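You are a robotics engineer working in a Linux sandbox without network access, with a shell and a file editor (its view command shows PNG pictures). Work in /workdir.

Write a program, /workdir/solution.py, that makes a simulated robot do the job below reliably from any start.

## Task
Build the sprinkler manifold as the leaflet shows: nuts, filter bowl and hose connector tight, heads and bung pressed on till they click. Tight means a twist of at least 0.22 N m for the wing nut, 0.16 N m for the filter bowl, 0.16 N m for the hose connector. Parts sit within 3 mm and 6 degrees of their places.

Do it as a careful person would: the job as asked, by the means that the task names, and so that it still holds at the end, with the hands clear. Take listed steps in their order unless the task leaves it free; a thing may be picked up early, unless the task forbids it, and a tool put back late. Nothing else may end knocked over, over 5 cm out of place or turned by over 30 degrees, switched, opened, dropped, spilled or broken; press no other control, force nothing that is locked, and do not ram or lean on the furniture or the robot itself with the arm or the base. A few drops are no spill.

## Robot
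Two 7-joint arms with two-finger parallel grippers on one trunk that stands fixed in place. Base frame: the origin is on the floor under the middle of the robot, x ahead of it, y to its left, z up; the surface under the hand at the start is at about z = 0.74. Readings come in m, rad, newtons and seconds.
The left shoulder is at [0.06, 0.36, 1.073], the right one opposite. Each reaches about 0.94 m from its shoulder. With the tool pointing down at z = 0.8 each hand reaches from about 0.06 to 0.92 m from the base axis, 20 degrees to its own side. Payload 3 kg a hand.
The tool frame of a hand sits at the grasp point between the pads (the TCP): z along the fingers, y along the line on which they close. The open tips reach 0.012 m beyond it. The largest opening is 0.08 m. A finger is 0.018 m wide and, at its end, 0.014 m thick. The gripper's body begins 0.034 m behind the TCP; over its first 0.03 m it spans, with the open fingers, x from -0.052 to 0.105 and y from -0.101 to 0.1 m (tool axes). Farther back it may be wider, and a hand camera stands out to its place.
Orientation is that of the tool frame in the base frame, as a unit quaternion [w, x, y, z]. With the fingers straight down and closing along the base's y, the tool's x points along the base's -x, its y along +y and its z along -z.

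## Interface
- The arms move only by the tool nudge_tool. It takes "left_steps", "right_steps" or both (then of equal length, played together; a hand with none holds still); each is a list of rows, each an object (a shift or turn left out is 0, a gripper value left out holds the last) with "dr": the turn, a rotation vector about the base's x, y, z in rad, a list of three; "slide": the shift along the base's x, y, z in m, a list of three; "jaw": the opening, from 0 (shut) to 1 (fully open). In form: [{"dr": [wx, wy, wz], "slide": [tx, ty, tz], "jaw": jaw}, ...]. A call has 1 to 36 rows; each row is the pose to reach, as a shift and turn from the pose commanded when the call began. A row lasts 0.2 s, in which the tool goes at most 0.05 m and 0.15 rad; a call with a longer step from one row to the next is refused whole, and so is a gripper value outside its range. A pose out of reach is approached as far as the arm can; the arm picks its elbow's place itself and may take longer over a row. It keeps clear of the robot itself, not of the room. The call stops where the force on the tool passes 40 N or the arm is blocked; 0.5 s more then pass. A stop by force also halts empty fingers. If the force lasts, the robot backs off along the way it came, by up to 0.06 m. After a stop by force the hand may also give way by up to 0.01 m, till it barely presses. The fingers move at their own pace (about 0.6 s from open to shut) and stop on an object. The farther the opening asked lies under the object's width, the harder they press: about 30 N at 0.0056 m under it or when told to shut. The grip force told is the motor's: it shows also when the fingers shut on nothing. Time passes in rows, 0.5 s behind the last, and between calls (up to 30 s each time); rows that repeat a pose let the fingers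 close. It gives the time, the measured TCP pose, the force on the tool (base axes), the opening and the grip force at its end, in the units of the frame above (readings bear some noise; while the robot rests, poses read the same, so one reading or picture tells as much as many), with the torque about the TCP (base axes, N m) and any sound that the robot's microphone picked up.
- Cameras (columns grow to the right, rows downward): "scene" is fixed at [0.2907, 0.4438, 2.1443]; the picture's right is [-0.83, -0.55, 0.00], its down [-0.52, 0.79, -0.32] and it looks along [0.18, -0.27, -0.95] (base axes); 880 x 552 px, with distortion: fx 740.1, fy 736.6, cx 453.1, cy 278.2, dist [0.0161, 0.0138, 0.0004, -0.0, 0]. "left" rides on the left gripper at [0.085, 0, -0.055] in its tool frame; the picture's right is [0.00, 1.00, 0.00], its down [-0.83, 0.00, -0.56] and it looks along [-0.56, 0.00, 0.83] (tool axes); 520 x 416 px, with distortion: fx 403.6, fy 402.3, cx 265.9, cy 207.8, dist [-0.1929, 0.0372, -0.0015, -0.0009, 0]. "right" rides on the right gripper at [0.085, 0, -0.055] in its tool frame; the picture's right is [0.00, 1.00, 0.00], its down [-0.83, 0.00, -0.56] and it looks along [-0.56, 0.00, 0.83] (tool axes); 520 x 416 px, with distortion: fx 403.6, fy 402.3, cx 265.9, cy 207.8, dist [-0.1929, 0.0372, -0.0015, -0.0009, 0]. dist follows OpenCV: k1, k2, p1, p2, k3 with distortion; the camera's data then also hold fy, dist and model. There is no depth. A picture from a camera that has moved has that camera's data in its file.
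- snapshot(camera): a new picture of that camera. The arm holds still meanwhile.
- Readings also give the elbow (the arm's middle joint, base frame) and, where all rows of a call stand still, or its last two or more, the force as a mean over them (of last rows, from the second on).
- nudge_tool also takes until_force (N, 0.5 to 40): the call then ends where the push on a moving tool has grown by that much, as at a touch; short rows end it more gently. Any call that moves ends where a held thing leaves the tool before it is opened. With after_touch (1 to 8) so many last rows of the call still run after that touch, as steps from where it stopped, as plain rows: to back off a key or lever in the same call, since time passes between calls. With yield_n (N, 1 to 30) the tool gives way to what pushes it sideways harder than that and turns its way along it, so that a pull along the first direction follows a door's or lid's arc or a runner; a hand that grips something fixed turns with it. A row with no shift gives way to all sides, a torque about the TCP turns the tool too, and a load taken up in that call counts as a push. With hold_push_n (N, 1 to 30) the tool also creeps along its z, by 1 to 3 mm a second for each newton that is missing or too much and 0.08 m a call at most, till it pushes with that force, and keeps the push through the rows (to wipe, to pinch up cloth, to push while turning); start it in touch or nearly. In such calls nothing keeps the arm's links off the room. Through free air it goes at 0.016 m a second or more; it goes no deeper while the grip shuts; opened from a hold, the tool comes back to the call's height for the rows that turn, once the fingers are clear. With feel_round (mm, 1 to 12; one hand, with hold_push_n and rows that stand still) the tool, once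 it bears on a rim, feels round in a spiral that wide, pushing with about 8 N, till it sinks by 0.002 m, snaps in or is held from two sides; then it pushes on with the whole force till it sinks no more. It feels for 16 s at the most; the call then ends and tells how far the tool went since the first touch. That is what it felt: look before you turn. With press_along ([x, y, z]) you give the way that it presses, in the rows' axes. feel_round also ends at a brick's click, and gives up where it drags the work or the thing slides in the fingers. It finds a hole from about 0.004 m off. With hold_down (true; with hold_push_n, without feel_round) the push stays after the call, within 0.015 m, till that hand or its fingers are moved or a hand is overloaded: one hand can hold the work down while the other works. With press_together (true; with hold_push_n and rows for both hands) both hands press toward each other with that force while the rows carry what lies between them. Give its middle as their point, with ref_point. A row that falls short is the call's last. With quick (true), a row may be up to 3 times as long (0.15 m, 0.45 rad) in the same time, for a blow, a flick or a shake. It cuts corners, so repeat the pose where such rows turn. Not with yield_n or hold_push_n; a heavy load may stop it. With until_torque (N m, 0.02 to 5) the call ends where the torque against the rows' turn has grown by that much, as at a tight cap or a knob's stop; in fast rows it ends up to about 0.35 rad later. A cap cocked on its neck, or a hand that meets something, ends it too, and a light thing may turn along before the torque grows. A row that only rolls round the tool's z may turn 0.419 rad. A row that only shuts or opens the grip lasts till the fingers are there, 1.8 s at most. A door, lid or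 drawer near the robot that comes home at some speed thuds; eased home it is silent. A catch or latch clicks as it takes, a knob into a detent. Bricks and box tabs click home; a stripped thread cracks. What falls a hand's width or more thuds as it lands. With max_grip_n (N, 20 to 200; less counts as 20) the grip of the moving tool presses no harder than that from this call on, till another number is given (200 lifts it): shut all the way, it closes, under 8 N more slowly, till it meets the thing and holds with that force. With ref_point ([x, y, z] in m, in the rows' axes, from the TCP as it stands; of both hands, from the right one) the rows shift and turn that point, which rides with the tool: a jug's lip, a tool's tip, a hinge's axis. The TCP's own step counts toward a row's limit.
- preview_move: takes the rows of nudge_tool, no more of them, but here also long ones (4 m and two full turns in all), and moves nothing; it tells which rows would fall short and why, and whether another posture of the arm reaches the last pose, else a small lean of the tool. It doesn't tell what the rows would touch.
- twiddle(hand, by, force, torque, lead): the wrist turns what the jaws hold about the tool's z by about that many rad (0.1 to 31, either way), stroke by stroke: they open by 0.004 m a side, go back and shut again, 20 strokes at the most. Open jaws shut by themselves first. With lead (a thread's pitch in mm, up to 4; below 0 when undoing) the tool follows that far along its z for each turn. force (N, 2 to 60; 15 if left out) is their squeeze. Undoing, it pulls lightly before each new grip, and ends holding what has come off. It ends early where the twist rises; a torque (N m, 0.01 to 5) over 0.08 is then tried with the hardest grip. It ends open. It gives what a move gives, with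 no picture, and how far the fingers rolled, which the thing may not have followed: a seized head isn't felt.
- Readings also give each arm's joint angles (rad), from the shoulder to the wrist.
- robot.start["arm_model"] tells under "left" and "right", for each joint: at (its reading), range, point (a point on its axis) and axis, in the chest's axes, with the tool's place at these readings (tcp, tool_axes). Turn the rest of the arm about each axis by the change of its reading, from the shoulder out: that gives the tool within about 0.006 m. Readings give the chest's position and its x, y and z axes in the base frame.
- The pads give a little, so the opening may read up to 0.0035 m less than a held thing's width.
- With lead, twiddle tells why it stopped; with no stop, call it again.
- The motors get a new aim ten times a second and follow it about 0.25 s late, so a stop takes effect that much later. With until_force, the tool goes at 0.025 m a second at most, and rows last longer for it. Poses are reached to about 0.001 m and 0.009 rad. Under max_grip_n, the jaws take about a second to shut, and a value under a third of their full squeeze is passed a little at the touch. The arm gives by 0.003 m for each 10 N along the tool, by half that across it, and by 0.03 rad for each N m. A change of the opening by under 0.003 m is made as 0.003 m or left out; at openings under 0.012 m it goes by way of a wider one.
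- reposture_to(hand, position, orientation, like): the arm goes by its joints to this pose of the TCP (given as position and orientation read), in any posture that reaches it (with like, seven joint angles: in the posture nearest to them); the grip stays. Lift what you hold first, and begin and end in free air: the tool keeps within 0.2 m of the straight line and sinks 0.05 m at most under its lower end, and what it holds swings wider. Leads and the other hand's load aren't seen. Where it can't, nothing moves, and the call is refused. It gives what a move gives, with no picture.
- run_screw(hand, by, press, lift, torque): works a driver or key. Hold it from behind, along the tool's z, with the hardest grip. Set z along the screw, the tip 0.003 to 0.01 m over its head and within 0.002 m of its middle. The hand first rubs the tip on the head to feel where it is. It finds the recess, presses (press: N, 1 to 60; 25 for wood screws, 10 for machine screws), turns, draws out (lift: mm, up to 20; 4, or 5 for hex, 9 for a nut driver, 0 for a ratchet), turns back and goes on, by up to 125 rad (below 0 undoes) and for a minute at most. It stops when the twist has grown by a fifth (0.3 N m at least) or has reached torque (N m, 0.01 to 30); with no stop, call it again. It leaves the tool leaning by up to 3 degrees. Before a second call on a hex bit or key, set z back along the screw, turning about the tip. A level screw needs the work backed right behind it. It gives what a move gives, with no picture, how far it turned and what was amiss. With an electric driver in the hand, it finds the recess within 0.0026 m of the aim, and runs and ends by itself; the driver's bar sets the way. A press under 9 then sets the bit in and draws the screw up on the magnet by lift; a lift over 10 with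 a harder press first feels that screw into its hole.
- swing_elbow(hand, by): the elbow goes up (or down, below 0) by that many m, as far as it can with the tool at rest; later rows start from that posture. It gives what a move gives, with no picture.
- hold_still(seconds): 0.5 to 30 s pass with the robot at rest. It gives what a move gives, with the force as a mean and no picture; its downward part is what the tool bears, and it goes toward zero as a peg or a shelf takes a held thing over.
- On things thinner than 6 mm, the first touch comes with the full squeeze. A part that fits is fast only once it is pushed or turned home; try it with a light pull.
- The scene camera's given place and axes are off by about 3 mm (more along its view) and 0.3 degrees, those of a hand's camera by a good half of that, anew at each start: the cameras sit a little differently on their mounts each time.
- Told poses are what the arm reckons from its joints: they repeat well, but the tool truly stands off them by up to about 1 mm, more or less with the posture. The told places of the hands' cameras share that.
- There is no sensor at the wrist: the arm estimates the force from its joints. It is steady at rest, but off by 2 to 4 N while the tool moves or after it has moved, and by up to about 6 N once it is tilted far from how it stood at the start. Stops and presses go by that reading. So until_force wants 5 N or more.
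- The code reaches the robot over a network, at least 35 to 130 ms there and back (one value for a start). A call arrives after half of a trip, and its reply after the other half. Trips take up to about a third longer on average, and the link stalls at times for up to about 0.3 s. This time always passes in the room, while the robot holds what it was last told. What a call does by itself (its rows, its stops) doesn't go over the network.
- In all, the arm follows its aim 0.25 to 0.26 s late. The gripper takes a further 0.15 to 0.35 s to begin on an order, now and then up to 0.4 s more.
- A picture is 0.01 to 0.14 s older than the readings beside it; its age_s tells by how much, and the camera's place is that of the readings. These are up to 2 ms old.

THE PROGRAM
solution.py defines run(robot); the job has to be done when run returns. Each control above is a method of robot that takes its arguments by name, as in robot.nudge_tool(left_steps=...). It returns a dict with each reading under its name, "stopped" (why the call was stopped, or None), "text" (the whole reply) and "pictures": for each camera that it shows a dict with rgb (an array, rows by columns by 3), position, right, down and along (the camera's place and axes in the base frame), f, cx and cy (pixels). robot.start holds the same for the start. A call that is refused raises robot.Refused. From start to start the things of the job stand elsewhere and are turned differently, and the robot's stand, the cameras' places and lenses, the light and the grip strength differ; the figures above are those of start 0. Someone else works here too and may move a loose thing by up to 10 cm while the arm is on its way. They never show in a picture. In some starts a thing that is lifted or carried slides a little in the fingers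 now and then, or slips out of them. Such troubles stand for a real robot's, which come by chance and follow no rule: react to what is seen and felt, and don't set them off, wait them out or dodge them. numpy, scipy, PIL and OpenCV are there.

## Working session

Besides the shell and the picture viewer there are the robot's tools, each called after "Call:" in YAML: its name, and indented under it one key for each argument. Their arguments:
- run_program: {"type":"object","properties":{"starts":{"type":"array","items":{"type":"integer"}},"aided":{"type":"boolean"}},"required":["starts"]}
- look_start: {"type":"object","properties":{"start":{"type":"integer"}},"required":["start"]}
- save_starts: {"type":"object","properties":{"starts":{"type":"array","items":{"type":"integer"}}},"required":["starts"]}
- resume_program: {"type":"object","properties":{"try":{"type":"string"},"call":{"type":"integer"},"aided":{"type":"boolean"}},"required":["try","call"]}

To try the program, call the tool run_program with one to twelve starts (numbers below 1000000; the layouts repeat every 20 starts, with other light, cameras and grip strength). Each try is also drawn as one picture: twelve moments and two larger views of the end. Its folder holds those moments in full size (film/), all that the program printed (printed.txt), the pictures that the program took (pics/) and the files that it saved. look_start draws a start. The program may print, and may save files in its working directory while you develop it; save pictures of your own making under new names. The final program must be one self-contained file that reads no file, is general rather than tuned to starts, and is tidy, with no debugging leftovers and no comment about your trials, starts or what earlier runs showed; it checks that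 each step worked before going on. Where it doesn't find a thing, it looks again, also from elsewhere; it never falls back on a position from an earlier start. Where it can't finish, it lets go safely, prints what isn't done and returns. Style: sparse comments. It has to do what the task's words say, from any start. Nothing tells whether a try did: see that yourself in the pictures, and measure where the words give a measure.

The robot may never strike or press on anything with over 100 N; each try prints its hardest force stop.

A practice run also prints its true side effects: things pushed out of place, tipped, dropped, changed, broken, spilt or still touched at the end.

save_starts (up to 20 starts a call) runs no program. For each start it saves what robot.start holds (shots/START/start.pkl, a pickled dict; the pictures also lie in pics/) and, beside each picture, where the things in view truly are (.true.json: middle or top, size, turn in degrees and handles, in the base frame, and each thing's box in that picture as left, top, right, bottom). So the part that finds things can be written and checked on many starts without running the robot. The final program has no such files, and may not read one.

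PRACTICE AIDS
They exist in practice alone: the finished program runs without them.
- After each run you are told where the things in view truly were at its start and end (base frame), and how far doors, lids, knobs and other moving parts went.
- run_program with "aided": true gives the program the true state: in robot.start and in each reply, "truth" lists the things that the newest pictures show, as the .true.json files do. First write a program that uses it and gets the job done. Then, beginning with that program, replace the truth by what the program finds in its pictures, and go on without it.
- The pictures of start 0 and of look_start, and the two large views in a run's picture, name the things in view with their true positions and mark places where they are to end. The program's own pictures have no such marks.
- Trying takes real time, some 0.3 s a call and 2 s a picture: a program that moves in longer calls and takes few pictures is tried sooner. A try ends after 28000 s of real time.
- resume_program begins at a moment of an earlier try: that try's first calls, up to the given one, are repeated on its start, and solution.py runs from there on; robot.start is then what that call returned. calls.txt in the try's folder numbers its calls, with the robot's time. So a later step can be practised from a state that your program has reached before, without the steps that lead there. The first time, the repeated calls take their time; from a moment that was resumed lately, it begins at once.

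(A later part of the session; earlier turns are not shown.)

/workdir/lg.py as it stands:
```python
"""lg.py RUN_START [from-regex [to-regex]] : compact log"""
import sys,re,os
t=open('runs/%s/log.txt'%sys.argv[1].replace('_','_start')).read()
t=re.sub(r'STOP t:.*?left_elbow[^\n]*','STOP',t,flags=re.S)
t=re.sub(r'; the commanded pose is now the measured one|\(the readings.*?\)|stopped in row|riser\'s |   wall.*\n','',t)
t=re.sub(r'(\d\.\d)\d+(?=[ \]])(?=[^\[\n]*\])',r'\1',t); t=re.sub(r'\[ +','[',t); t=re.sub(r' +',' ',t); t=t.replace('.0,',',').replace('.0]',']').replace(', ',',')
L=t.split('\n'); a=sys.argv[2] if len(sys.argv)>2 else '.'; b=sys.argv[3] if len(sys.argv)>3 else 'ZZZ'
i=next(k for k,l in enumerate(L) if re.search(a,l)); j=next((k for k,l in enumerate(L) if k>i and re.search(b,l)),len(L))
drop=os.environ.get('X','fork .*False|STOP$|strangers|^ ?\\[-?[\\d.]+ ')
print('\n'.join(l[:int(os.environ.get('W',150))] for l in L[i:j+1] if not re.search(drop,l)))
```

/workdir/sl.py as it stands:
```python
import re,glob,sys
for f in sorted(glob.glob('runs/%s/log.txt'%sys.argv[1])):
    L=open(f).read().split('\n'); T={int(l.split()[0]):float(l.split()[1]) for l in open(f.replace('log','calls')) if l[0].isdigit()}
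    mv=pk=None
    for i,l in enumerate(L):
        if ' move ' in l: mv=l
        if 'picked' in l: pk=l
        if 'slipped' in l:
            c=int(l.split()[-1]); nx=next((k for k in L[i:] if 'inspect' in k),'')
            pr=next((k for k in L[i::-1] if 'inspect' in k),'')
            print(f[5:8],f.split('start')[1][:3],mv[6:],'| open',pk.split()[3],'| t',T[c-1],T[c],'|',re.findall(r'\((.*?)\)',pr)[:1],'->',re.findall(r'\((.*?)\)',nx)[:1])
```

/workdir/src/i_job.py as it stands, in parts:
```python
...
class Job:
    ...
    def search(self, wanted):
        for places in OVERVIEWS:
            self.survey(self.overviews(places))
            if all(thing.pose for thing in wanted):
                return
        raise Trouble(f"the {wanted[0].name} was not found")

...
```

```bash
cd /workdir && sed -n 280,322p src/i_job.py; cat src/c_sight.py; cat ed.py; cat src/z_dev.py
```

```text
            arm.move(moved(s, 0.008 * UP), step=0.004)
        raise Trouble(f"the {arm.part.name} does not line up")

    def push_in(self, arm, start):
        """Lowers the held part, pushing harder as long as it goes on in; returns whether it went in."""
        part = arm.part
        rim = part.rim - part.seat[2]
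        arm.snapped = False
        for force, least in PUSHES:
            arm.move(moved(start, -(rim + 0.01 + force * GIVE) * UP), step=0.001, until_force=force)
            sunk = self.bench.goal(part).p[2] + rim - (arm.pose * arm.hold).p[2]
            note("  push", force, "%.1f/%.0f" % (sunk * 1000, rim * 1000), (arm.pose.p - start[:3])[:2] * 1000)  #DEV
            if not part.push:
                return sunk > (4 if part.shape is NUT else 2.5) * MM or part.shape is BOWL
            buckled = part.is_riser and norm(arm.pose.p[:2] - start[:2]) > 4 * MM
            if buckled or (sunk < least * MM and not arm.snapped):
                return False
            if arm.snapped or force >= part.push or (sunk > rim - 0.5 * MM and not part.clicks):
                return True

    def insert(self, arm, place):
        part = arm.part
        rim = part.rim - part.seat[2]
        self.travel(arm, moved(place, (rim + 0.012) * UP))
        for offset in SEARCH:
            start = self.aim(arm, rim + 0.004, any(offset))
            start = moved(start, about_z(start[3]) @ np.r_[offset, 0] * MM)
            if any(offset): note("  offset", offset)  #DEV
            arm.move(moved(start, 0.008 * UP), start, step=0.004)
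            arm.touching, arm.at[:2] = True, arm.pose.p[:2]
            arm.move(start)
            if self.push_in(arm, start):
                break
            arm.move(moved(start, 0.008 * UP), step=0.004)
            arm.touching = False
        else:
            raise Trouble(f"the {part.name} does not go in")
        part.pose, part.mounted = arm.pose * arm.hold, True
        arm.let_go(arm.grasp.width + 6 * MM)
        arm.rise(0.035)
        part.home = arm.snapped
        return arm

# ---------------------------------------------------------------- pictures and model fits

def twisted(pose, twist, pivot):
    R = turn(twist[3:])
    return Pose(R @ (pose.p - pivot) + pivot + twist[:3], R @ pose.R)


def freedom(slide=(0, 0, 0), spin=(0, 0, 0), axes=np.eye(3)):
    """Rows of twists, each as large as its motion is uncertain (mm and degrees)."""
    rows = np.kron(np.eye(2), axes.T) * np.r_[np.array(slide) * MM, np.radians(spin)][:, None]
    return rows[norm(rows) > 0]


def hinged(twists, thing, point):
    """The same turns, but about a point of a thing instead of its centre."""
    return np.hstack([np.cross(twists[:, 3:], thing.centre - thing.pose(point)), twists[:, 3:]])


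def leaning(thing):
    """The ways in which a riser can lean in its grommet."""
    return hinged(freedom(spin=np.array([1.5, 1.5, 0]) * thing.is_riser), thing, [0, 0, 0.012])


def covered(points, eye, things, margin):
    hidden = np.zeros(len(points), bool)
    for thing in things:
        back = thing.pose.inverse()
        hidden |= thing.shape.hides(back(points), back(eye), margin)
    return hidden


class Shot:
    def __init__(self, picture, mount=Pose(), blinds=()):
        axes = np.column_stack([picture[key] for key in ("right", "down", "along")])
        self.told = Pose(picture["position"], Rotation.from_matrix(axes).as_matrix())
        self.pose = self.told * mount
        self.K = np.array([[picture["f"], 0, picture["cx"]], [0, picture["fy"], picture["cy"]], [0, 0, 1]])
        self.dist = np.array(picture["dist"], float)
        self.rgb = np.ascontiguousarray(picture["rgb"])
        self.size = self.rgb.shape[1::-1]
        self.blinds = list(blinds)
        soft = cv2.GaussianBlur(np.sqrt(self.rgb.astype(np.float32) + 4), (0, 0), 0.7)
        self.slopes = [cv2.Scharr(soft, -1, dx, 1 - dx) / 32 for dx in (1, 0)]
        self.bench, self.colours = None, {}

    def project(self, points):
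        local = self.pose.inverse()(points)
        xy = local[..., :2] / np.maximum(local[..., 2:], 0.005)
        xy = xy / np.maximum(1, norm(xy)[..., None] / 1.3)
        x, y = xy[..., 0], xy[..., 1]
        k1, k2, p1, p2, k3 = self.dist
        r = x * x + y * y
        gain = 1 + r * (k1 + r * (k2 + r * k3))
        bent = [x * gain + 2 * p1 * x * y + p2 * (r + 2 * x * x), y * gain + p1 * (r + 2 * y * y) + 2 * p2 * x * y]
        return np.stack(bent, -1) * np.diag(self.K)[:2] + self.K[:2, 2]

    def rays(self, pixels):
        xy = cv2.undistortPoints(np.array(pixels, float).reshape(-1, 1, 2), self.K, self.dist)[:, 0]
        return (np.c_[xy, np.ones(len(xy))] @ self.pose.R.T).reshape(np.shape(pixels)[:-1] + (3,))

    def ground(self, pixels, z):
        rays = self.rays(pixels)
        return self.pose.p + rays * (z - self.pose.p[2]) / np.minimum(rays[..., 2:], -0.01)

    def inside(self, pixels, border=2):
        return ((pixels >= border) & (pixels < np.array(self.size) - 1 - border)).all(-1)

    def faces(self, thing):
        corners = thing.pose(thing.shape.corners[::3])
        return self.inside(self.project(corners)).any() and self.pose.inverse()(corners)[:, 2].min() > 0.02

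    def clear(self, points, things):
        return ~(covered(points, self.pose.p, things, -0.3 * MM) | covered(points, self.pose.p, self.blinds, MM))

    def shows(self, thing, others):
        """The share of a thing's visible surface that has its colour, and the share of its front that is visible."""
        points = thing.pose(thing.shape.skin)
        points = points[~covered(points, self.pose.p, [thing], -0.3 * MM)]
        pixels = self.project(points)
        keep = self.inside(pixels) & self.clear(points, others)
        columns, rows = pixels[keep].round().astype(int).T
        inner = cv2.erode(self.draw([thing]).astype(np.uint8), np.ones((3, 3)))[rows, columns] > 0
        return self.colours[thing.colour][rows, columns][inner].sum() / max(1, inner.sum()), keep.mean()

    def draw(self, things, grow=0, corner=0, size=None):
        mask = np.zeros((self.size if size is None else size)[::-1], np.uint8)
        for thing in things:
            pixels = (16 * (self.project(thing.pose(thing.shape.corners)) - corner)).round().astype(np.int32)
            for piece in np.split(pixels, np.cumsum([len(piece) for piece in thing.shape.pieces])[:-1]):
                cv2.fillConvexPoly(mask, cv2.convexHull(piece), 1, shift=4)
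        return (cv2.dilate(mask, np.ones((2 * grow + 1,) * 2, np.uint8)) if grow else mask) > 0

    def contour(self, thing, others):
        """Visible edge points of a thing: in space, in the picture, and their normals there."""
        points, ways = thing.shape.outline(thing.pose.inverse()(self.pose.p))
        points, ways = thing.pose(points), ways @ thing.pose.R.T
        keep = self.inside(self.project(points), 3)
        points, ways = points[keep], ways[keep]
        keep = self.clear(points, [thing, *others])
        points, ways = points[keep], ways[keep]
        pixels = self.project(points)
        return points, pixels, unit(self.project(points + ways * 1e-4) - pixels)[:, ::-1] * [1, -1]

    def edginess(self, pixels, normals, offsets):
        spots = (pixels[:, None] + normals[:, None] * offsets[:, None]).astype(np.float32)
        gx, gy = (cv2.remap(g, spots, None, cv2.INTER_CUBIC, borderMode=cv2.BORDER_CONSTANT) for g in self.slopes)
        nx, ny = normals[:, 0, None, None], normals[:, 1, None, None]
        across = norm(gx * nx + gy * ny)
        strength = across - 0.6 * norm(gx * ny - gy * nx) - 0.5 * gaussian_filter1d(across, 7, axis=1)
        return np.maximum(strength, 0)

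    def shifts(self, points, normals, twists, pivot):
        """How far each twist moves each point along its normal, in pixels."""
        moves = twists[:, None, :3] + np.cross(twists[:, None, 3:], points - pivot)
        return (((self.project(points + moves * 0.01) - self.project(points)) * normals).sum(-1) / 0.01).T


def align(strength, offsets, J, before, noise=2.0):
    """The step that brings contour points onto edges, and how well they then lie there."""
    step = np.zeros(J.shape[1])
    peak = strength / (strength.max(1, keepdims=True) + 0.12)
    if offsets[-1] > 3:
        n, some = min(3, len(step) - 1), np.arange(0, len(J), len(J) // 200 + 1)
        span = np.minimum(offsets[-1] / np.maximum(np.abs(J[:, :n]).max(0), 1e-6), 4)
        grids = [np.linspace(-1, 1, count) for count in (21, 21, 11)[:n]]
        trials = np.stack(np.meshgrid(*grids), -1).reshape(-1, n) * span
        cells = ((trials @ J[some, :n].T - offsets[0]) * 2).round().astype(int).clip(0, len(offsets) - 1)
        votes = gaussian_filter1d(peak, 2, axis=1)[some, cells].mean(1)
        step[:n] = trials[np.argmax(votes - 0.002 * ((trials + before[:n]) ** 2).sum(1))]
    for width in (2.0, 1.6, 1.3, 1.1, 1.0, 0.9, 0.8, 0.8, 0.8, 0.8):
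        weights = peak ** 2 * np.exp(-0.5 * ((offsets - (J @ step)[:, None]) / width) ** 2)
        total = weights.sum(1) + 1e-9
        trust = total / (total + 0.5) / noise ** 2
        weighted = J.T * trust
        step = np.linalg.solve(weighted @ J + np.eye(len(step)), weighted @ (weights @ offsets / total) - before)
    cells = ((J @ step - offsets[0]) * 2).round().astype(int).clip(0, len(offsets) - 1)
    found = strength[np.arange(len(J)), cells]
    return step, found / (found + 0.1)


def fit(thing, shots, twists, others=(), reach=(8, 3, 3)):
    """Moves a thing within its freedom till its edges lie on those seen; returns pose and score.

    A small thing may also swell a little, so that its size is not taken for its distance.
    """
    pivot, total, score = thing.centre, np.zeros(len(twists)), 0.0
    pose, swell = thing.pose, 0.03 * (thing.shape.radius < 0.08)
    for pixels_off in reach:
        offsets = np.arange(-pixels_off, pixels_off + 0.1, 0.5)
        strengths, Js = [], []
        for shot in shots:
            points, pixels, normals = shot.contour(thing.at(pose), others)
            if len(points):
                outward = ((pixels - shot.project(pose(thing.shape.middle))) * normals).sum(1)
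                strengths.append(shot.edginess(pixels, normals, offsets))
                Js.append(np.c_[shot.shifts(points, normals, twists, pivot), swell * outward])
        count = sum(map(len, Js))
        if count < 12:
            return thing.pose, 0.0
        step, found = align(np.vstack(strengths), offsets, np.vstack(Js), np.r_[total, 0], max(2, count ** 0.5 / 4))
        total, score = total + step[:-1], found.mean()
        pose = twisted(thing.pose, total @ twists, pivot)
    return pose, score


def calibrate(shots, things):
    """Finds how a hand camera sits from pictures taken with the wrist turned; also moves the things."""
    lens = freedom((1.7, 1.7, 2.2), (0.17, 0.17, 0.17))
    loose = freedom((5, 5, 0), (0, 0, 2))
    starts, pivots = [t.pose for t in things], [t.centre for t in things]
    total = np.zeros(6 + 3 * len(things))
    for pixels_off in (7, 5, 3, 3, 3):
        offsets = np.arange(-pixels_off, pixels_off + 0.1, 0.5)
        strengths, Js = [], []
        for shot in shots:
            for k, thing in enumerate(things):
                points, pixels, normals = shot.contour(thing, [other for other in things if other is not thing])
                if len(points):
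                    J = np.zeros((len(points), len(total)))
                    J[:, :6] = -shot.shifts(points, normals, lens @ np.kron(np.eye(2), shot.told.R.T), shot.told.p)
                    J[:, 6 + 3 * k:9 + 3 * k] = shot.shifts(points, normals, loose, pivots[k])
                    strengths.append(shot.edginess(pixels, normals, offsets))
                    Js.append(J)
        step, found = align(np.vstack(strengths), offsets, np.vstack(Js), total)
        scores = [part.mean() for part in np.split(found, np.cumsum([len(J) for J in Js])[:-1])]
        total = total + step
        mount = twisted(Pose(), total[:6] @ lens, np.zeros(3))
        for shot in shots:
            shot.pose = shot.told * mount
        for k, thing in enumerate(things):
            thing.pose = twisted(starts[k], total[6 + 3 * k:9 + 3 * k] @ loose, pivots[k])
    return mount, min(scores)


def sub(p,a,b):
    p='src/'+p if '/' not in p else p
    s=open(p).read(); assert s.count(a)==1,(p,s.count(a),a); open(p,'w').write(s.replace(a,b))
def span(p,a,b,new):
    p='src/'+p if '/' not in p else p
    s=open(p).read(); i=s.index(a); j=s.index(b,i) if b else len(s); open(p,'w').write(s[:i]+new+s[j:])


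import os, pickle, json, sys, time  #DEVFILE
CFG = json.load(open('/workdir/cfg.json'))
LOG = open('log.txt', 'w')


class Counted:
    def __init__(self, robot):
        self.robot, self.n = robot, 0
        self.start, self.Refused = robot.start, robot.Refused

    def __getattr__(self, name):
        def call(**k):
            self.n += 1
            return getattr(self.robot, name)(**k)
        return call


def plain(v):
    return ('Pose', v.p, v.R) if isinstance(v, Pose) else v


def unplain(v):
    return Pose(*v[1:]) if isinstance(v, tuple) and len(v) == 3 and isinstance(v[0], str) and v[0] == 'Pose' else v


def state_of(job):
    b = job.bench
    pack = lambda o, skip: {k: plain(v) for k, v in o.__dict__.items() if k not in skip}
    return dict(n=job.robot.n, frame=plain(b.frame), tints=dict(b.tints), things=[pack(t, ('shape',)) for t in (b.slab, b.block, *b.parts)],
                arms=[dict(pack(a, ('robot', 'part', 'reply', 'grasp')), held=a.part and a.part.name, g=a.part and (a.grasp.stance, a.grasp.point, a.grasp.width, a.grasp.score), t=a.reply['t']) for a in job.arms])


def restore(bench, arms, S):
    bench.frame, bench.tints = unplain(S['frame']), S['tints']
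    for t, d in zip((bench.slab, bench.block, *bench.parts), S['things']):
        t.__dict__.update({k: unplain(v) for k, v in d.items() if k in ('pose', 'mounted', 'done', 'home', 'score')})
    for a, d in zip(arms, S['arms']):
        a.__dict__.update({k: unplain(v) for k, v in d.items()})
        a.part = next((p for p in bench.parts if p.name == d['held']), None); a.reply = {'t': d['t']}
        if a.part:
            g = d.get('g') or (a.at, np.array([0, 0, a.part.grip[0]]), a.part.grip[1], 0.7)
            a.grasp = Grasp(a, g[0], a.hold, g[1], g[2], 0, False, a.part.shape.squeezed(a.hold.R[1], a.opening / .029) if a.part.shape is GROMMET else a.part.shape, g[3])


def checkpoint(job, part):
    note('==', part.name, 'call', job.robot.n, 't', max(a.reply['t'] for a in job.arms), 'cpu', round(time.process_time()))
    pickle.dump(state_of(job), open('cp_%d.pkl' % job.robot.n, 'wb'))
    if part.name == CFG.get('stop'): raise Trouble('dev stop')


def keep(job, arm, picture):
    LOG.write('[%d]' % job.robot.n)
    job.pics = getattr(job, 'pics', 0) + 1
    pickle.dump((job.pics, arm.side, {k: v for k, v in picture.items() if k != 'rgb'}, state_of(job)), open('shots.pkl', 'ab'))


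Job.checkpoint, Job.keep = checkpoint, keep
_Job = Job
_init = Job.__init__


def init(self, robot):
    robot = Counted(robot)
    if 'arm_model' in robot.start and not CFG.get('resume'):
        return _init(self, robot)
    S = pickle.load(open(CFG['resume'], 'rb'))
    self.robot, self.bench, self.arms = robot, Bench(), [object.__new__(Arm) for _ in range(2)]
    restore(self.bench, self.arms, S); robot.n = S['n']
    for a in self.arms: a.robot = robot
    self.stale = self.troubled = False


Job.__init__ = init


def dev_hook(job):
    if CFG.get('exp'):
        exec(compile(open('/workdir/' + CFG['exp']).read(), 'exp', 'exec'), globals())
        if not experiment(job):
            for p in job.bench.parts: p.done = True
    return job
```

```bash
cd /workdir && ls; ls runs 2>/dev/null | tail; cat rp.py; cat l1.sh; python3 sl.py '04*'
```

```text
build.sh
c1.py
cal.pkl
cfg.json
cp.py
cr.py
dev.py
e1.py
e2.py
e3.py
e4.py
e5.py
e6.py
e7.py
ed.py
gs.py
insp.py
l1.sh
last.sh
lg.py
lib0.py
mc.pkl
mc.py
mc_f0.txt
mc_f1.txt
mc_fail.txt
mem.sh
mont.py
old
ov.py
pics
pv.py
py
q1.py
q2.py
q3.py
q4.py
q5.py
raw.py
rp.py
runs
shots
show.py
sl.py
solution.py
src
src_043
st.py
start0
t1.py
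t10.py
t11.py
t12.py
t13.py
t14.py
t15.py
t16.py
t17.py
t18.py
t19.py
t2.py
t20.py
t21.py
t22.py
t23.py
t24.py
t25.py
t26.py
t27.py
t3.py
t4.py
t5.py
t6.py
t7.py
t8.py
t9.py
v
vis.py
x0.py
x1.py
x2.py
x3.py
x4.py
x5.py
x6.py
x7.py
x8.py
045_start137
045_start138
045_start139
045_start140
045_start141
045_start142
046_start125
046_start129
046_start136
046_start140
"""./py rp.py RUN calls [thing] [crop] : overlay + classes for pictures of a run"""
from vis import *
import sys, os
_src=open('src/z_dev.py').read()
exec(_src[_src.index('def plain'):_src.index('def checkpoint')])
def rundir(r): return sorted(glob.glob('runs/%s*'%r))[0] if '_' not in r else 'runs/'+r
def records(r):
    d=rundir(r); out={}
    with open(d+'/shots.pkl','rb') as f:
        while True:
            try: n,side,pic,S=pickle.load(f)
            except EOFError: break
            out[S['n']]=(d,side,pic,S)
    F=[f for f in sorted(glob.glob(d+'/pics/*.png'),key=lambda f:int(f.split('/')[-1].split('_')[0])) if '/000_' not in f]
    for k,f in zip(list(out)[::-1],F[::-1]): out[k][3]['file']=f
    return out
def picfile(rec):
    d,side,pic,S=rec
    return S['file']
def world(rec):
    d,side,pic,S=rec
    B=Bench(); A=[object.__new__(Arm) for _ in range(2)]; restore(B,A,S); arm=A[side=='right']
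    p=dict(pic); p['rgb']=cv2.imread(picfile(rec))[:,:,::-1]
    shot=B.see(side,Shot(p,arm.mount,fingers(arm.pose,arm.opening)))
    return B,A,arm,shot
if __name__=='__main__':
    R=records(sys.argv[1])
    if len(sys.argv)<3: print({k:v[1][0] for k,v in R.items()}); sys.exit()
    ims=[];lab=[]
    mode=sys.argv[5] if len(sys.argv)>5 else 'oc'
    for k in [int(a) for a in sys.argv[2].split(',')]:
        B,A,arm,shot=world(R[k])
        things=[t for t in B.things(*arm.load) if t.name!='leaflet']+arm.load
        crop=int(sys.argv[4]) if len(sys.argv)>4 and sys.argv[4]!='0' else None
        if len(sys.argv)>3 and sys.argv[3]: things.sort(key=lambda t:t.name!=sys.argv[3])
        sc=max(1,round(200/crop)) if crop else 1
        def cut(im):
            im=cv2.resize(im[::-1,::-1],None,fx=sc,fy=sc,interpolation=cv2.INTER_NEAREST)
            if crop:
                c=(shot.project(things[0].centre)*sc).astype(int); h=crop*sc
                im=cv2.copyMakeBorder(im,2*h,2*h,2*h,2*h,cv2.BORDER_CONSTANT); c=c.clip(-h,np.array(shot.size)*sc+h)+2*h; im=im[c[1]-h:c[1]+h,c[0]-h:c[0]+h]
            return im[::-1,::-1].copy()
        if 'r' in mode: ims.append(cut(shot.rgb[::-1,::-1,::-1])); lab.append(str(k))
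        if 'o' in mode: ims.append(overlay(shot,things,scale=sc,crop=crop,gamma=0.7)); lab.append(str(k))
        if 'c' in mode: ims.append(cut(classes(shot))); lab.append(str(k))
    mont(ims,'v/a.png',min(len(ims),4 if ims[0].shape[1]<450 else 3) if len(ims)!=4 or ims[0].shape[1]<450 else 2,1,lab)
#!/bin/bash
X=${X:-'strangers|hover|fork .*False|^ ?\[-?[\d.]+ '} W=${W:-125} python3 lg.py "$@" | sed -E 's/^ push/;/; s/^ pressed/;P/; s/np.float64//g' | tr '\n' ' ' | sed 's/==/\n/g; s/  */ /g' | cut -c1-${C:-1500}; echo
040 101 short riser's grommet right 120/10 30/10 7.13 True 0 | open 23.5 | t 143.0 146.0 | ['0.93, 0, 0, [366.0, -116.0, 11.0]'] -> ['0.93, 0, 0, [387.0, -27.0, 11.0]']
041 112 hose connector left -196/33 -90/-50 3.83 False 7 | open 30.1 | t 1183.7 1187.9 | ['0.78, 90, -16, [-317.0, -85.0, 16.0]'] -> ['0.79, 90, 24, [-234.0, -119.0, 16.0]']
042 114 left wing nut left 87/10 -90/-45 3.72 False 35 | open 32.8 | t 147.6 153.7 | ['0.71, 90, -92, [-379.0, -157.0, 7.0]'] -> ['0.67, 0, -242, [-122.0, -138.0, 9.0]']
043 130 right wing nut left -48/0 -185/0 3.26 False 90 | open 32.8 | t 421.4 422.8 | ['0.78, 90, -49, [-386.0, 13.0, 7.0]'] -> ['0.72, 90, -53, [-379.0, 25.0, 7.0]']
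043 130 right wing nut left 36/0 -95/0 3.1 False 90 | open 17.8 | t 473.8 478.4 | ['0.72, 90, -53, [-379.0, 25.0, 7.0]'] -> ['0.72, 121, -237, [-130.0, -106.0, 6.0]']
045 134 left wing nut left 11/0 -150/-55 3.31 False 35 | open 32.5 | t 253.4 255.5 | ['0.82, 90, -168, [-203.0, -109.0, 7.0]'] -> ['0.72, 121, -192, [-164.0, -127.0, 6.0]']
045 134 filter bowl left -15/20 -75/20 6.63 True 0 | open 41.5 | t 939.3 941.6 | ['0.83, 0, 0, [-256.0, 94.0, 32.0]'] -> ['0.75, 90, 75, [-235.0, 68.0, 21.0]']
045 137 hose connector right -5/41 120/-46 3.87 False 3 | open 30.7 | t 1110.2 1114.5 | ['0.81, 90, -185, [-120.0, -128.0, 16.0]'] -> ['0.79, 90, -144, [-22.0, -80.0, 16.0]']
045 138 right wing nut right -2/0 150/-55 3.77 False 35 | open 31.4 | t 440.3 445.8 | ['0.77, 90, -182, [5.0, -152.0, 7.0]'] -> ['0.71, 0, 76, [-12.0, -171.0, 9.0]']
045 138 hose connector left -30/0 -45/0 7.92 True 0 | open 15.4 | t 1187.8 1189.8 | ['0.75, 0, 0, [-1.0, -152.0, 24.0]'] -> ['0.79, 112, -117, [-6.0, -128.0, 16.0]']
045 138 hose connector left -15/0 -45/0 7.61 True 0 | open 15.4 | t 1301.8 1303.8 | ['0.77, 0, 0, [-122.0, -179.0, 24.0]'] -> ['0.76, 0, 0, [-127.0, -120.0, 24.0]']
045 139 right wing nut right 253/0 150/-55 2.71 False 35 | open 32.6 | t 416.1 422.6 | ['0.78, 90, 74, [-265.0, -168.0, 7.0]'] -> ['0.73, 121, -2, [236.0, -57.0, 6.0]']
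```

```bash
cd /workdir && grep -h '!!' runs/04[0-5]*/log.txt | sed -E 's/.*!! //; s/call [0-9]+//; s/(left|right|short|middle|medium|tall|long) //g; s/\([0-9.]+ mm\)//' | cut -c1-90 | sort | uniq -c | sort -rn; grep -l 'sit right' runs/0[34]*/log.txt; grep -B3 'sit right' runs/04*/log.txt | cut -c1-220
```

```text
     16 there is no room to handle the filter bowl 
     10 the riser does not go in 
      9 the fingers did not find the wing nut's wings 
      8 the riser's grommet is not where it was 
      8 the bung is not where it was 
      7 there is no room to handle the hose connector 
      6 the wing nut was not found 
      6 the wing nut slipped out of the hand 
      5 there is no room to handle the riser 
      5 the riser was not found 
      5 the green head is not where it was 
      5 the blue head is not down 
      5 !!FAILED riser
      4 the wing nut is not where it was 
      4 the wing nut is not in the grip  
      4 the riser's grommet is not down 
      4 the red head was not found 
      4 the hose connector slipped out of the hand 
      4 the arm was stopped: stopped in row 8 (hand): the force on the tool passed its limit at 59
      4 the arm was stopped: stopped in row 8 (hand): the force on the tool passed its limit at 50
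      3 the filter bowl is not where it was 
      3 the arm was stopped: stopped in row 7 (hand): the force on the tool passed its limit at 52
      3 !!FAILED riser's grommet
      3 !!FAILED red head
      2 the riser's grommet is not in the grip  
      2 the riser is not in its place 
      2 the red head is not where it was 
      2 the red head is not down 
      2 the arm was stopped: stopped in row 8 (hand): the force on the tool passed its limit at 82
      2 the arm was stopped: stopped in row 8 (hand): the force on the tool passed its limit at 68
      2 the arm was stopped: stopped in row 8 (hand): the force on the tool passed its limit at 61
      2 the arm was stopped: stopped in row 8 (hand): the force on the tool passed its limit at 58
      2 the arm was stopped: stopped in row 8 (hand): the force on the tool passed its limit at 57
      2 the arm was stopped: stopped in row 8 (hand): the force on the tool passed its limit at 54
      2 the arm was stopped: stopped in row 8 (hand): the force on the tool passed its limit at 52
      2 !!FAILED green head
      1 the wing nut is not in its place 
      1 the riser's grommet slipped out of the hand 
      1 the riser's grommet does not sit in the hand 
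      1 the riser is not down 
      1 the riser does not sit in the hand 
      1 the red head is not in its place 
      1 the pipe is not where it was 
      1 the hose connector is not where it was 
      1 the green head is not in its place 
      1 the green head is not down 
      1 the filter bowl slipped out of the hand 
      1 the arm was stopped: stopped in row 9 (hand): the force on the tool passed its limit at 58
      1 the arm was stopped: stopped in row 9 (hand): the force on the tool passed its limit at 47
      1 the arm was stopped: stopped in row 8 (hand): the force on the tool passed its limit at 98
      1 the arm was stopped: stopped in row 8 (hand): the force on the tool passed its limit at 92
      1 the arm was stopped: stopped in row 8 (hand): the force on the tool passed its limit at 90
      1 the arm was stopped: stopped in row 8 (hand): the force on the tool passed its limit at 76
      1 the arm was stopped: stopped in row 8 (hand): the force on the tool passed its limit at 75
      1 the arm was stopped: stopped in row 8 (hand): the force on the tool passed its limit at 74
      1 the arm was stopped: stopped in row 8 (hand): the force on the tool passed its limit at 70
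      1 the arm was stopped: stopped in row 8 (hand): the force on the tool passed its limit at 67
      1 the arm was stopped: stopped in row 8 (hand): the force on the tool passed its limit at 65
      1 the arm was stopped: stopped in row 8 (hand): the force on the tool passed its limit at 63
      1 the arm was stopped: stopped in row 8 (hand): the force on the tool passed its limit at 62
      1 the arm was stopped: stopped in row 8 (hand): the force on the tool passed its limit at 60
      1 the arm was stopped: stopped in row 8 (hand): the force on the tool passed its limit at 56
      1 the arm was stopped: stopped in row 8 (hand): the force on the tool passed its limit at 55
      1 the arm was stopped: stopped in row 8 (hand): the force on the tool passed its limit at 53
      1 the arm was stopped: stopped in row 8 (hand): the force on the tool passed its limit at 49
      1 the arm was stopped: stopped in row 8 (hand): the force on the tool passed its limit at 48
      1 the arm was stopped: stopped in row 8 (hand): the force on the tool passed its limit at 45
      1 the arm was stopped: stopped in row 8 (hand): the force on the tool passed its limit at 44
      1 the arm was stopped: stopped in row 8 (hand): the force on the tool passed its limit at 43
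      1 the arm was stopped: stopped in row 7 (hand): the force on the tool passed its limit at 87
      1 the arm was stopped: stopped in row 7 (hand): the force on the tool passed its limit at 69
      1 the arm was stopped: stopped in row 7 (hand): the force on the tool passed its limit at 66
      1 the arm was stopped: stopped in row 7 (hand): the force on the tool passed its limit at 64
      1 the arm was stopped: stopped in row 7 (hand): the force on the tool passed its limit at 61
      1 the arm was stopped: stopped in row 7 (hand): the force on the tool passed its limit at 60
      1 the arm was stopped: stopped in row 7 (hand): the force on the tool passed its limit at 58
      1 the arm was stopped: stopped in row 7 (hand): the force on the tool passed its limit at 54
      1 the arm was stopped: stopped in row 7 (hand): the force on the tool passed its limit at 44
      1 the arm was stopped: stopped in row 7 (hand): the force on the tool passed its limit at 40
      1 the arm was stopped: stopped in row 4 (hand): the force on the tool passed its limit at 56
      1 the arm was stopped: stopped in row 3 (hand): the force on the tool passed its limit at 56
      1 the arm was stopped: stopped in row 3 (hand): the force on the tool passed its limit at 46
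      1 the arm was stopped: stopped in row 3 (hand): the force on the tool passed its limit at 42
      1 the arm was stopped: stopped in row 2 (hand): the force on the tool passed its limit at 56
      1 the arm was stopped: stopped in row 2 (hand): the force on the tool passed its limit at 53
      1 the arm was stopped: stopped in row 2 (hand): the force on the tool passed its limit at 49
      1 the arm was stopped: stopped in row 2 (hand): the force on the tool passed its limit at 44
      1 the arm was stopped: stopped in row 1 (hand): the force on the tool passed its limit at 54
      1 the arm was stopped: it fell 
      1 !!FAILED wing nut
      1 !!FAILED hose connector
      1 !!FAILED blue head
      1 !!CRASH ^^
runs/031_start3/log.txt
runs/038_start69/log.txt
runs/038_start75/log.txt
runs/038_start80/log.txt
runs/043_start129/log.txt
runs/045_start136/log.txt
runs/043_start129/log.txt-[580]  hover 0.45 [0.81 1.  ] [ 0.08 -0.98  0.06]
runs/043_start129/log.txt-[584]  picked 0.34 16.4 [-0.1   0.06  0.18]
runs/043_start129/log.txt-[586]  hold 0.34 [ 0.02  0.03 -0.  ] 0.56 [-0.88 -0.02  1.69] 5.97 [1.   0.76]
runs/043_start129/log.txt:!! the long riser's grommet does not sit right in the hand call 586
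--
runs/045_start136/log.txt-[593]  hover 0.66 [0.97 1.  ] [ 0.3  -0.38  0.12]
runs/045_start136/log.txt-[597]  picked 0.69 13.7 [ 0.29 -0.12  0.15]
runs/045_start136/log.txt-[599]  hold 0.13 [ 0.07 -0.24  0.02] 0.16 [ 1.11 -0.22  0.48] 1.72 [0.53 0.75]
runs/045_start136/log.txt:!! the short riser does not sit right in the hand call 599
```

```bash
cd /workdir && cat > hs.py <<'E'
import re,glob,sys
for f in sorted(glob.glob('runs/%s/log.txt'%sys.argv[1])):
    part=''
    for l in open(f):
        if '== ' in l: part=l.split('== ')[1].split(' call')[0]
        m=re.search(r'\[(\d+)\]  hold ([\d.]+) \[(.*?)\] ([\d.]+) \[(.*?)\] (\S+)',l)
        if m:
            a,b=float(m[2]),float(m[4])
            if a<b-0.08: print(f.split('/')[1],m[1],part,a,b,m[5],m[6])
E
python3 hs.py '04[0-5]*'
```

```text
041_start104 672 green head 0.54 0.65  1.29 -0.1   0.97 0.96
041_start107 77 left wing nut 0.41 0.64 -0.49  0.    1.98 -2.1
041_start107 480 hose connector 0.6 0.7  0.32  0.12 -1.49 -1.76
041_start108 465 filter bowl 0.56 0.66  0.13 -0.36 -1.56 -0.25
041_start109 585 long riser's grommet 0.65 0.84  1.43  0.01 -1.58 4.03
041_start109 811 red head 0.61 0.72  0.29 -0.16 -0.69 5.17
041_start112 653 long riser's grommet 0.41 0.6 1.87 0.09 0.69 0.3
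043_start125 850 red head 0.5 0.6  1.34 -0.09  0.97 4.69
043_start128 749 red head 0.6 0.69  1.75 -0.09 -1.09 5.11
043_start129 586 long riser's grommet 0.34 0.56 -0.88 -0.02  1.69 5.97
043_start129 833 red head 0.61 0.7 2.22 0.11 0.3  4.56
044_start129 105 long riser's grommet 0.37 0.73  2.39 -0.18 -1.54 8.38
045_start133 40 pipe 0.21 0.63 -0.09 -0.17  7.16 -0.78
045_start133 571 short riser's grommet 0.43 0.62  1.81 -0.05  0.65 -0.16
045_start134 149 left wing nut 0.49 0.68 0.07 0.03 1.56 -1.92
045_start136 40 pipe 0.25 0.65 -0.98  0.01  3.29 -0.82
045_start139 256 right wing nut 0.55 0.7 -0.36  0.04  1.26 -1.93
045_start140 640 short riser 0.62 0.72 -1.21 -0.42  0.58 -1.93
045_start142 496 hose connector 0.58 0.7 -0.91  0.26 -0.77 -1.67
```

```bash
cd /workdir && cat src/h_plan.py
```

```text
# ---------------------------------------------------------------- planning

PITCHES = (0, 10, 20, 30, 33, 35, 38, 41, 45, 50, -10, -20, -30, -38, -42, -45, -48, -51, -55)
GOOD_ENOUGH = 1.6


@dataclass
class Grasp:
    arm: Arm
    stance: np.ndarray
    hold: Pose
    point: np.ndarray
    width: float
    merit: float
    rough: bool = False
    shape: Shape = None
    score: float = 0.0

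    @property
    def endwise(self):
        return abs(self.hold.axis[1]) > 0.5

    def pitches_for(self, tilt):
        """The tool's pitches at which the held part has a tilt."""
        if self.endwise or self.rough:
            return [self.stance[4:] @ level(self.stance[3])[:2]] * bool(tilt > 45 or self.rough)
        upright = np.degrees(np.arctan2(-self.hold.axis[0], -self.hold.axis[2]))
        return [pitch for pitch in {wrap(upright + tilt), wrap(upright - tilt)} if -60.5 < pitch < 56]


@dataclass
class Move:
    grasp: Grasp
    place: np.ndarray
    merit: float
    final: bool = False

    @property
    def landing(self):
        return tool_pose(self.place) * self.grasp.hold


class Planner:
    """Chooses hands and stances for one part among the things that stand about."""

    def __init__(self, bench, arms, part, absent=(), added=()):
        self.bench, self.arms, self.part = bench, arms, part
        self.things = bench.obstacles(part, *absent) + list(added)
        self.overall = overall_relief(self.things)
        self.reliefs, self.most_strain = {}, 1.0

    def relief(self, point):
        key = tuple(np.round(point[:2] / 0.06))
        if key not in self.reliefs:
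            self.reliefs[key] = Relief(self.things, np.array(key) * 0.06, 0.22)
        return self.reliefs[key]

    def merits(self, arm, stances, opening):
        """Higher with more room, less lean and less strain; minus infinity where a stance will not do."""
        merits = np.full(len(stances), -np.inf)
        relief = self.relief(stances[0])
        left = np.flatnonzero(norm(stances[:, :3] - 0.2 * tool_axes(stances)[:, :, 2] - arm.shoulder) < 0.83)
        room = np.full(len(left), 8.0)
        for cloud, rise in ((finger_skin(opening), 0), (HAND.skin, 0.4)):
            if len(left):
                room = np.minimum(room, relief.room(placed(cloud, stances[left]), rise))
                left, room = left[room > 0], room[room > 0]
        if len(left):
            strain, wrist = arm.postures(stances[left])
            clear = (self.overall.gaps(wrist, 32) > 0.06) & (self.overall.gaps(wrist, 64) > 0.035)
            askew = np.abs(stances[left, 3] - arm.bearing(stances[0, :3]))
            blind = relief.gaps(placed(np.linspace(0, CAMERA_AT, 15), stances[left]), 5) < 0
            merit = 5 - 5 / room - norm(stances[left, 4:]) / 25 - strain - askew / 250 - blind
            for snag in self.bench.snags:
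                merit -= 2 * ((norm(stances[left, :3] - snag[:3]) < 0.06) & (norm(stances[left, 3:] - snag[3:]) < 12))
            merits[left] = np.where(clear & (strain < self.most_strain), merit, -np.inf)
        return merits

    def best(self, arm, groups, opening):
        """The best stance of each group, with its merit."""
        merits = np.split(self.merits(arm, np.vstack(groups), opening), np.cumsum([len(g) for g in groups])[:-1])
        return [(m.max(), group[m.argmax()]) for group, m in zip(groups, merits)]

    def grasps(self, pose):
        part = self.part.at(pose)
        lying = 1 < pose.tilt < 179
        height, width = part.side_grip if pose.tilt > 1 else part.grip
        point = part.handle([0, 0, height])
        if part.toppled:
            point = point - pose.R[2] * (pose(point)[2] - part.bottom - 4.2 * MM)
        rise = min(9 * MM if pose.tilt > 1 else part.rise, pose(point)[2] - part.bottom - 1.4 * MM)
        ways = [(point, width, rise, 0, (0,) if part.rolled else PITCHES)]
        over_mat = pose(point)[2] - MAT_Z - 1.4 * MM
        if -0.5 * MM < over_mat < rise - MM:
            ways.append((point, width, over_mat, 0, (0, 10, -10)))
        if part.shape is NUT and pose.tilt < 1:
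            ways.append((np.array([0, 0, 6 * MM]), 14.6 * MM, 4.4 * MM, 90, (0, 10, 20, -10, -20)))
        if part.shape is NUT and abs(pose.tilt - 90) < 5:
            ways += [(np.array([0, y, 9.5]) * MM, 19 * MM, (5.9 + y * pose.R[2, 1]) * MM, 90, (0, 10, -10))
                     for y in (-8.5, 8.5) if y * pose.R[2, 1] > -1]
        if lying and part.shape in (SCREEN, CONNECTOR, BUNG, HEAD):
            middle = np.array([0, 0, part.shape.height / 2])
            for floor in {round(part.bottom, 3), max(MAT_Z, round(part.bottom, 3))}:
                depth = min(9 * MM, pose(middle)[2] - floor - 1.6 * MM)
                ways.append((middle, part.shape.height, depth, 90, (0, 15, 30, -15, -30)))
        if part.shape is BOWL and pose.tilt > 1:
            ways += [(np.array([0, 0, z * MM]), width, (4 if lying else 9) * MM, 0, PITCHES) for z in (17, 54)]
        if part.shape is GROMMET and pose.tilt > 179:
            ways.append((np.array([0, 0, 6 * MM]), 20 * MM, 6 * MM, 0, PITCHES))
        found = []
        for arm in self.arms:
            for rank, (point, width, rise, across, pitches) in enumerate(ways):
                yaws = arm.yaws(pose(point), 15 if part.round and not lying else 180, (pose * part.handle).yaw + across)
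                groups = [reaching(pose(point) + max(0, MM - rise) * UP, pad_point(pitch, max(rise, MM)), yaws, pitch)
                          for pitch in pitches]
                if lying or part.shape is PIPE:
                    groups = [s[None] for group in groups for s in group]
                found += [Grasp(arm, s, tool_pose(s).inverse() * pose, point, width, merit - 1.5 * bool(rank))
                          for merit, s in self.best(arm, groups, width + 9 * MM) if np.isfinite(merit)]
        return [grasp for grasp in found if clears_palm(grasp.hold(part.shape.skin))]

    def rough_grasps(self):
        """Grasps from any side, in which the jaws may turn the part as they shut."""
        part, pose, found = self.part, self.part.pose, []
        skin, ends = pose(part.shape.skin), max(0, part.shape.height / 2 - 12 * MM)
        if 1 < pose.tilt < 179:
            places = np.linspace(-ends, ends, 2 * round(ends / (16 * MM)) + 1)
        else:
            places = [ends * pose.axis[2]]
        ways = list(product((0, 15, 30, 42, -15, -30, -45), (0, -5 * MM, 5 * MM)))
        for along, by in product(places, range(0, 180, 15)):
            middle = part.centre + along * pose.axis
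            x, y, _ = ((skin - middle) @ about_z(pose.yaw + by)).T
            y = y[np.abs(x) < 16 * MM]
            middle, width = middle + (y.min() + y.max()) / 2 * level(pose.yaw + by + 90), np.ptp(y)
            rise = min(7 * MM, middle[2] - part.bottom - 1.4 * MM)
            cost = abs(along) / 0.03 + abs(wrap(by, 90)) / 45 + width / 0.08
            for arm in self.arms * bool(width < 0.072):
                yaws = arm.yaws(middle, 180, pose.yaw + by)
                groups = [reaching(middle + off * level(yaws), pad_point(pitch, rise), yaws, pitch)
                          for pitch, off in ways]
                for (_, off), (merit, s) in zip(ways, self.best(arm, groups, width + 9 * MM)):
                    hold, merit = tool_pose(s).inverse() * pose, merit - cost - bool(off)
                    if np.isfinite(merit) and clears_palm(hold(part.shape.skin)):
                        found.append(Grasp(arm, s, hold, pose.inverse()(middle), width, merit, rough=True))
        return sorted(found, key=lambda grasp: -grasp.merit)[:20]

    def placing(self, grasps, contact, tilts, yaw, final=False):
        """The best move that brings a part's grip point to contact(grasp, pitch), or None."""
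        moves = []
        for arm in self.arms:
            options = []
            for g, tilt in ((g, tilt) for g in grasps if g.arm is arm for tilt in tilts):
                for pitch in g.pitches_for(tilt):
                    point = contact(g, pitch)
                    through = 0 if yaw is None else yaw - (tool_pose(stance(point, 0, pitch)) * g.hold).yaw
                    yaws = arm.yaws(point, 360 if yaw is not None else 15 if final else 30, through)
                    if len(yaws) and not (final and abs(pitch) > self.part.pitch):
                        cost = (tilt ** 2 - tilts[0] ** 2) / (20 * tilts[-1] + 1)
                        options.append((g, cost, reaching(point, g.hold(g.point), yaws, pitch)))
            if options:
                best = self.best(arm, [option[2] for option in options], max(g.width for g, *_ in options) + 6 * MM)
                moves += [Move(g, s, merit + g.merit - cost, final)
                          for (g, cost, _), (merit, s) in zip(options, best) if np.isfinite(merit)]
        return max(moves, key=lambda move: move.merit, default=None)

    def mounting(self, grasps):
        goal = self.bench.goal(self.part)
        yaw = goal.yaw if self.part.shape is PIPE else None
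        return self.placing(grasps, lambda g, _: goal(g.point), [0], yaw, True)

    def setting_down(self, grasps, spot, tilt, yaw=None):
        def contact(g, pitch):
            up = (tool_axes(stance(spot, 0, pitch)) @ g.hold.R)[2]
            return np.array([*spot[:2], MAT_Z - ((self.part.shape.corners - g.point) @ up).min()])

        raised = tilt == 0 and self.part.slack and (tool_pose(grasps[0].stance) * grasps[0].hold).tilt > 45
        move = self.placing(grasps, contact, np.array([0.3, 0.7, 1]) * self.part.slack if raised else [tilt], yaw)
        if move and self.relief(spot).gaps(move.landing(self.part.shape.skin) + 2 * MM * UP, 8) > 0:
            return move

    def spots(self, toward):
        """Free places on the mat, the handiest first."""
        frame = self.bench.frame
        spots = [(u, v, 0) for u in np.arange(-0.36, 0.37, 0.06) for v in (-0.125, -0.152, -0.175)]
        spots += [(side * u, v, 0) for side in (-1, 1) for u in (0.26, 0.36) for v in (-0.06, 0.02, 0.1)]
        spots = frame(spots)
        free = [self.overall.gaps(spots[:, None] + MM * UP, margin) > 0 for margin in (32, 64)]
        edge = frame.inverse()(spots)[:, 1] < -0.16
        cost = norm((spots - toward)[:, :2]) + 0.1 * ~free[1] + 0.1 * edge
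        return spots[[k for k in np.argsort(cost) if free[0][k]]]

    def next_move(self, pose, may_shift=True):
        """Mounts the part if one grasp will do; otherwise sets it down so that it gets closer to that."""
        part, grasps = self.part, self.grasps(pose)
        goal = self.bench.goal(part)
        best = self.mounting(grasps)
        if part.shape is PIPE:
            aims = [(0, goal.yaw)] * may_shift
        elif pose.tilt < 1:
            aims = [(0, None)] * may_shift
        elif pose.tilt < 179:
            lying = [(part.lying[0], self.bench.frame.yaw - 90 + by) for by in (0, 45, -45, 90, -90)]
            aims = [(0, None)] + lying * may_shift
        else:
            aims = [(90, None)]
        spots = self.spots((pose.p + 2 * goal.p) * [1, 0.6, 1] / 3 - [0.1, 0, 0])
        for tilt, yaw in aims:
            if not grasps or (best and best.merit > GOOD_ENOUGH):
                break
            moves = []
            for spot in spots[:24 if yaw is None or tilt == 0 else 6]:
                moves += filter(None, [self.setting_down(grasps, spot, tilt, yaw)])
                if len(moves) > 2 and max(move.merit for move in moves) > GOOD_ENOUGH + 2:
                    break
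            for move in sorted(moves, key=lambda move: -move.merit)[:3]:
                if not best or best.merit < min(move.merit, GOOD_ENOUGH):
                    following = self.next_move(settled(part.at(move.landing)).pose, bool(pose.tilt > 179))
                    move.merit = min(move.merit, following.merit - 0.5) if following else -np.inf
                    if following and (not best or move.merit > best.merit):
                        best = move
        return best

    def fetching(self):
        """Takes the part out of a tight corner, to a free place where it lies as it did."""
        grasps = self.rough_grasps()
        for spot in self.spots(self.part.centre)[:16] if grasps else ():
            move = self.setting_down(grasps, spot, self.part.pose.tilt)
            if move and self.next_move(settled(self.part.at(move.landing)).pose):
                return move

    def clearings(self, away_from):
        """Moves that take the part out of the way, upright if it can be."""
        grasps = self.grasps(self.part.pose)
        spots = [spot for spot in self.spots(self.part.centre)
                 if norm((spot - away_from)[:, :2]).min() > 0.17 and norm(spot - self.part.centre) > 0.06]
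        for tilt in dict.fromkeys((0, self.part.pose.tilt)) if grasps else ():
            for spot in spots[:16]:
                move = self.setting_down(grasps, spot, tilt)
                if move and move.merit > GOOD_ENOUGH - 1:
                    yield move

    def stroke(self, options, opening, wanted):
        """The best range of yaws for turning: options give the arm and a function from yaws to stances."""
        found = []
        for arm, stances in options:
            yaws = arm.yaws(stances(np.zeros(1))[0, :3], 5)
            merits = self.merits(arm, stances(yaws), opening)
            for first in np.flatnonzero(np.isfinite(merits)):
                worst = np.minimum.accumulate(merits[first:])
                span = yaws[first:] - yaws[first]
                worth = np.where((span >= wanted[0]) & (span <= wanted[1]), worst + 1.5 * np.log(span + 1), -np.inf)
                found.append((worth.max(), arm, stances, yaws[first + worth.argmax()], yaws[first]))
        best = max(found, key=lambda entry: entry[0], default=(-np.inf,))
        return best[1:] if np.isfinite(best[0]) else None

    def gripping_stroke(self):
        part = self.part
        height, width, rise = (np.array([20, 31, 4.5]) * MM) if part.shape is CONNECTOR else (*part.grip, part.rise)
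        contact = self.bench.goal(part)([0, 0, height])
        options = [(arm, partial(reaching, contact, pad_point(pitch, rise), pitch=pitch))
                   for arm in self.arms for pitch in (0, 10, 20, 30, 40, -10, -20, -30, -40)]
        stroke = self.stroke(options, width + 7 * MM, (25, 150))
        return stroke and (*stroke, width)

    def fork_stroke(self):
        """Turning a wing nut between the finger tips, which lean in under the pipe's ports."""
        contact = self.bench.goal(self.part)([0, 0, FORK_HEIGHT + 2 * MM])
        leans = (10, 19, 24) if self.part.seat[0] < 0 else (19, 24)

        def stances(yaws, lean):
            s = stance(contact, yaws)
            s[..., 4:] = lean * level(self.bench.pipe.pose.yaw + 90)[:2]
            s[..., :3] -= tool_axes(s) @ [0, 0, 10 * MM]
            return s

        options = [(arm, partial(stances, lean=lean)) for arm in self.arms for lean in leans]
        return self.stroke(options, FORK_GAP, (210, 210))

    def pressing(self):
        top = self.bench.goal(self.part)([0, 0, self.part.shape.height])
        found = [(*self.best(arm, [reaching(top, pad_point(pitch, 0), arm.yaws(top, 15), pitch)], 0)[0], arm)
                 for arm in self.arms for pitch in (0, 12, 24, 36, -12, -24, -36)]
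        merit, s, arm = max(found, key=lambda entry: entry[0])
        return (arm, s) if np.isfinite(merit) else None


def bulk(opening, *more):
    return thinned(np.vstack([HAND.skin, finger_skin(opening), *more]), 10 * MM)


def route(arm, goal, things, opening):
    """Stations to a goal: straight up, across just over what stands about, and straight down."""
    relief = overall_relief(things)
    cloud = np.vstack([bulk(arm.opening), bulk(opening), *(arm.hold(part.shape.skin) for part in arm.load)])
    clearance = 0.018 if arm.part else 0.035
    start = arm.at
    middle = (start + goal) / 2 * [1, 1, 1, 1, 0, 0]
    hub = np.r_[arm.shoulder[:2] + 0.62 * level(arm.bearing(middle[:3]))[:2], middle[2:]]
    early, late = np.r_[start[:3], goal[3:]], np.r_[goal[:3], start[3:]]
    options = []
    for via in ([], [middle], [late], [early], [start * [1, 1, 1, 1, 0, 0], goal * [1, 1, 1, 1, 0, 0]], [hub]):
        path = np.vstack([start, between([start, *via, goal], 0.02 if arm.part else 0.035, 7.4)])
        need = path[:, 2] - relief.gaps(placed(cloud, path), 12) + clearance
        wrist = arm.postures(path)[1]
        need = np.maximum(need, path[:, 2] + np.maximum(0.07 - relief.gaps(wrist, 32), 0.045 - relief.gaps(wrist, 64)))
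        need[[0, -1]] = np.maximum(need[[0, -1]], path[[0, -1], 2])
        steps = np.arange(len(path))
        path[:, 2] = (need - 0.02 * np.maximum(np.abs(steps[:, None] - steps) - 2, 0)).max(1)
        strain = np.minimum(arm.postures(path)[0], 3)
        options.append((np.maximum(strain - max(1, strain[0], strain[-1]), 0).sum(), path))
        if options[-1][0] == 0:
            break
    path = min(options, key=lambda option: option[0])[1]
    easing = [moved(goal, height * UP) for height in (0.032, 0.018, 0.008) if goal[2] + height < path[-1, 2]]
    return [path[0], *path, path[-1], *easing, goal]


def viewpoint(arms, thing, things, yaws):
    """The arm and stance that show a thing best from about one of the yaws."""
    relief, cloud = overall_relief([thing, *things]), bulk(0.08)
    distances = (0.3, 0.36, 0.42) if thing.shape.radius > 0.05 else (0.19, 0.23, 0.28, 0.34, 0.42)
    distance, yaw, pitch = (a.ravel() for a in np.meshgrid(distances, yaws, (-12, 0, 12, 24, 36)))
    stances = stance(thing.centre, yaw, pitch)
    axes = tool_axes(stances)
    stances[:, :3] -= axes @ CAMERA_AT + distance[:, None] * (axes @ CAMERA_ALONG)
    cost = distance * 12 + np.abs(pitch + 6) / 25 + np.abs(yaw - yaws[0]) / 90
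    cost[relief.gaps(placed(cloud, stances), 12) < 0.03] = np.inf
    sample = thing.pose(thinned(thing.shape.skin, thing.shape.radius / 2))
    near = [other for other in things if norm(other.centre - thing.centre) < 0.12 + other.shape.radius]
    options = []
    for arm in arms:
        strain, wrist = arm.postures(stances)
        total = np.where((strain < 1) & (relief.gaps(wrist, 64) > 0.06), cost + strain + 0.5 * arm.parked, np.inf)
        for k in np.argsort(total)[:25]:
            hidden = covered(sample, tool_pose(stances[k])(CAMERA_AT), near, -MM).mean()
            options.append((total[k] + 5 * hidden, arm, stances[k]))
    total, arm, s = min(options, key=lambda option: option[0])
    return (arm, s) if np.isfinite(total) else None
```

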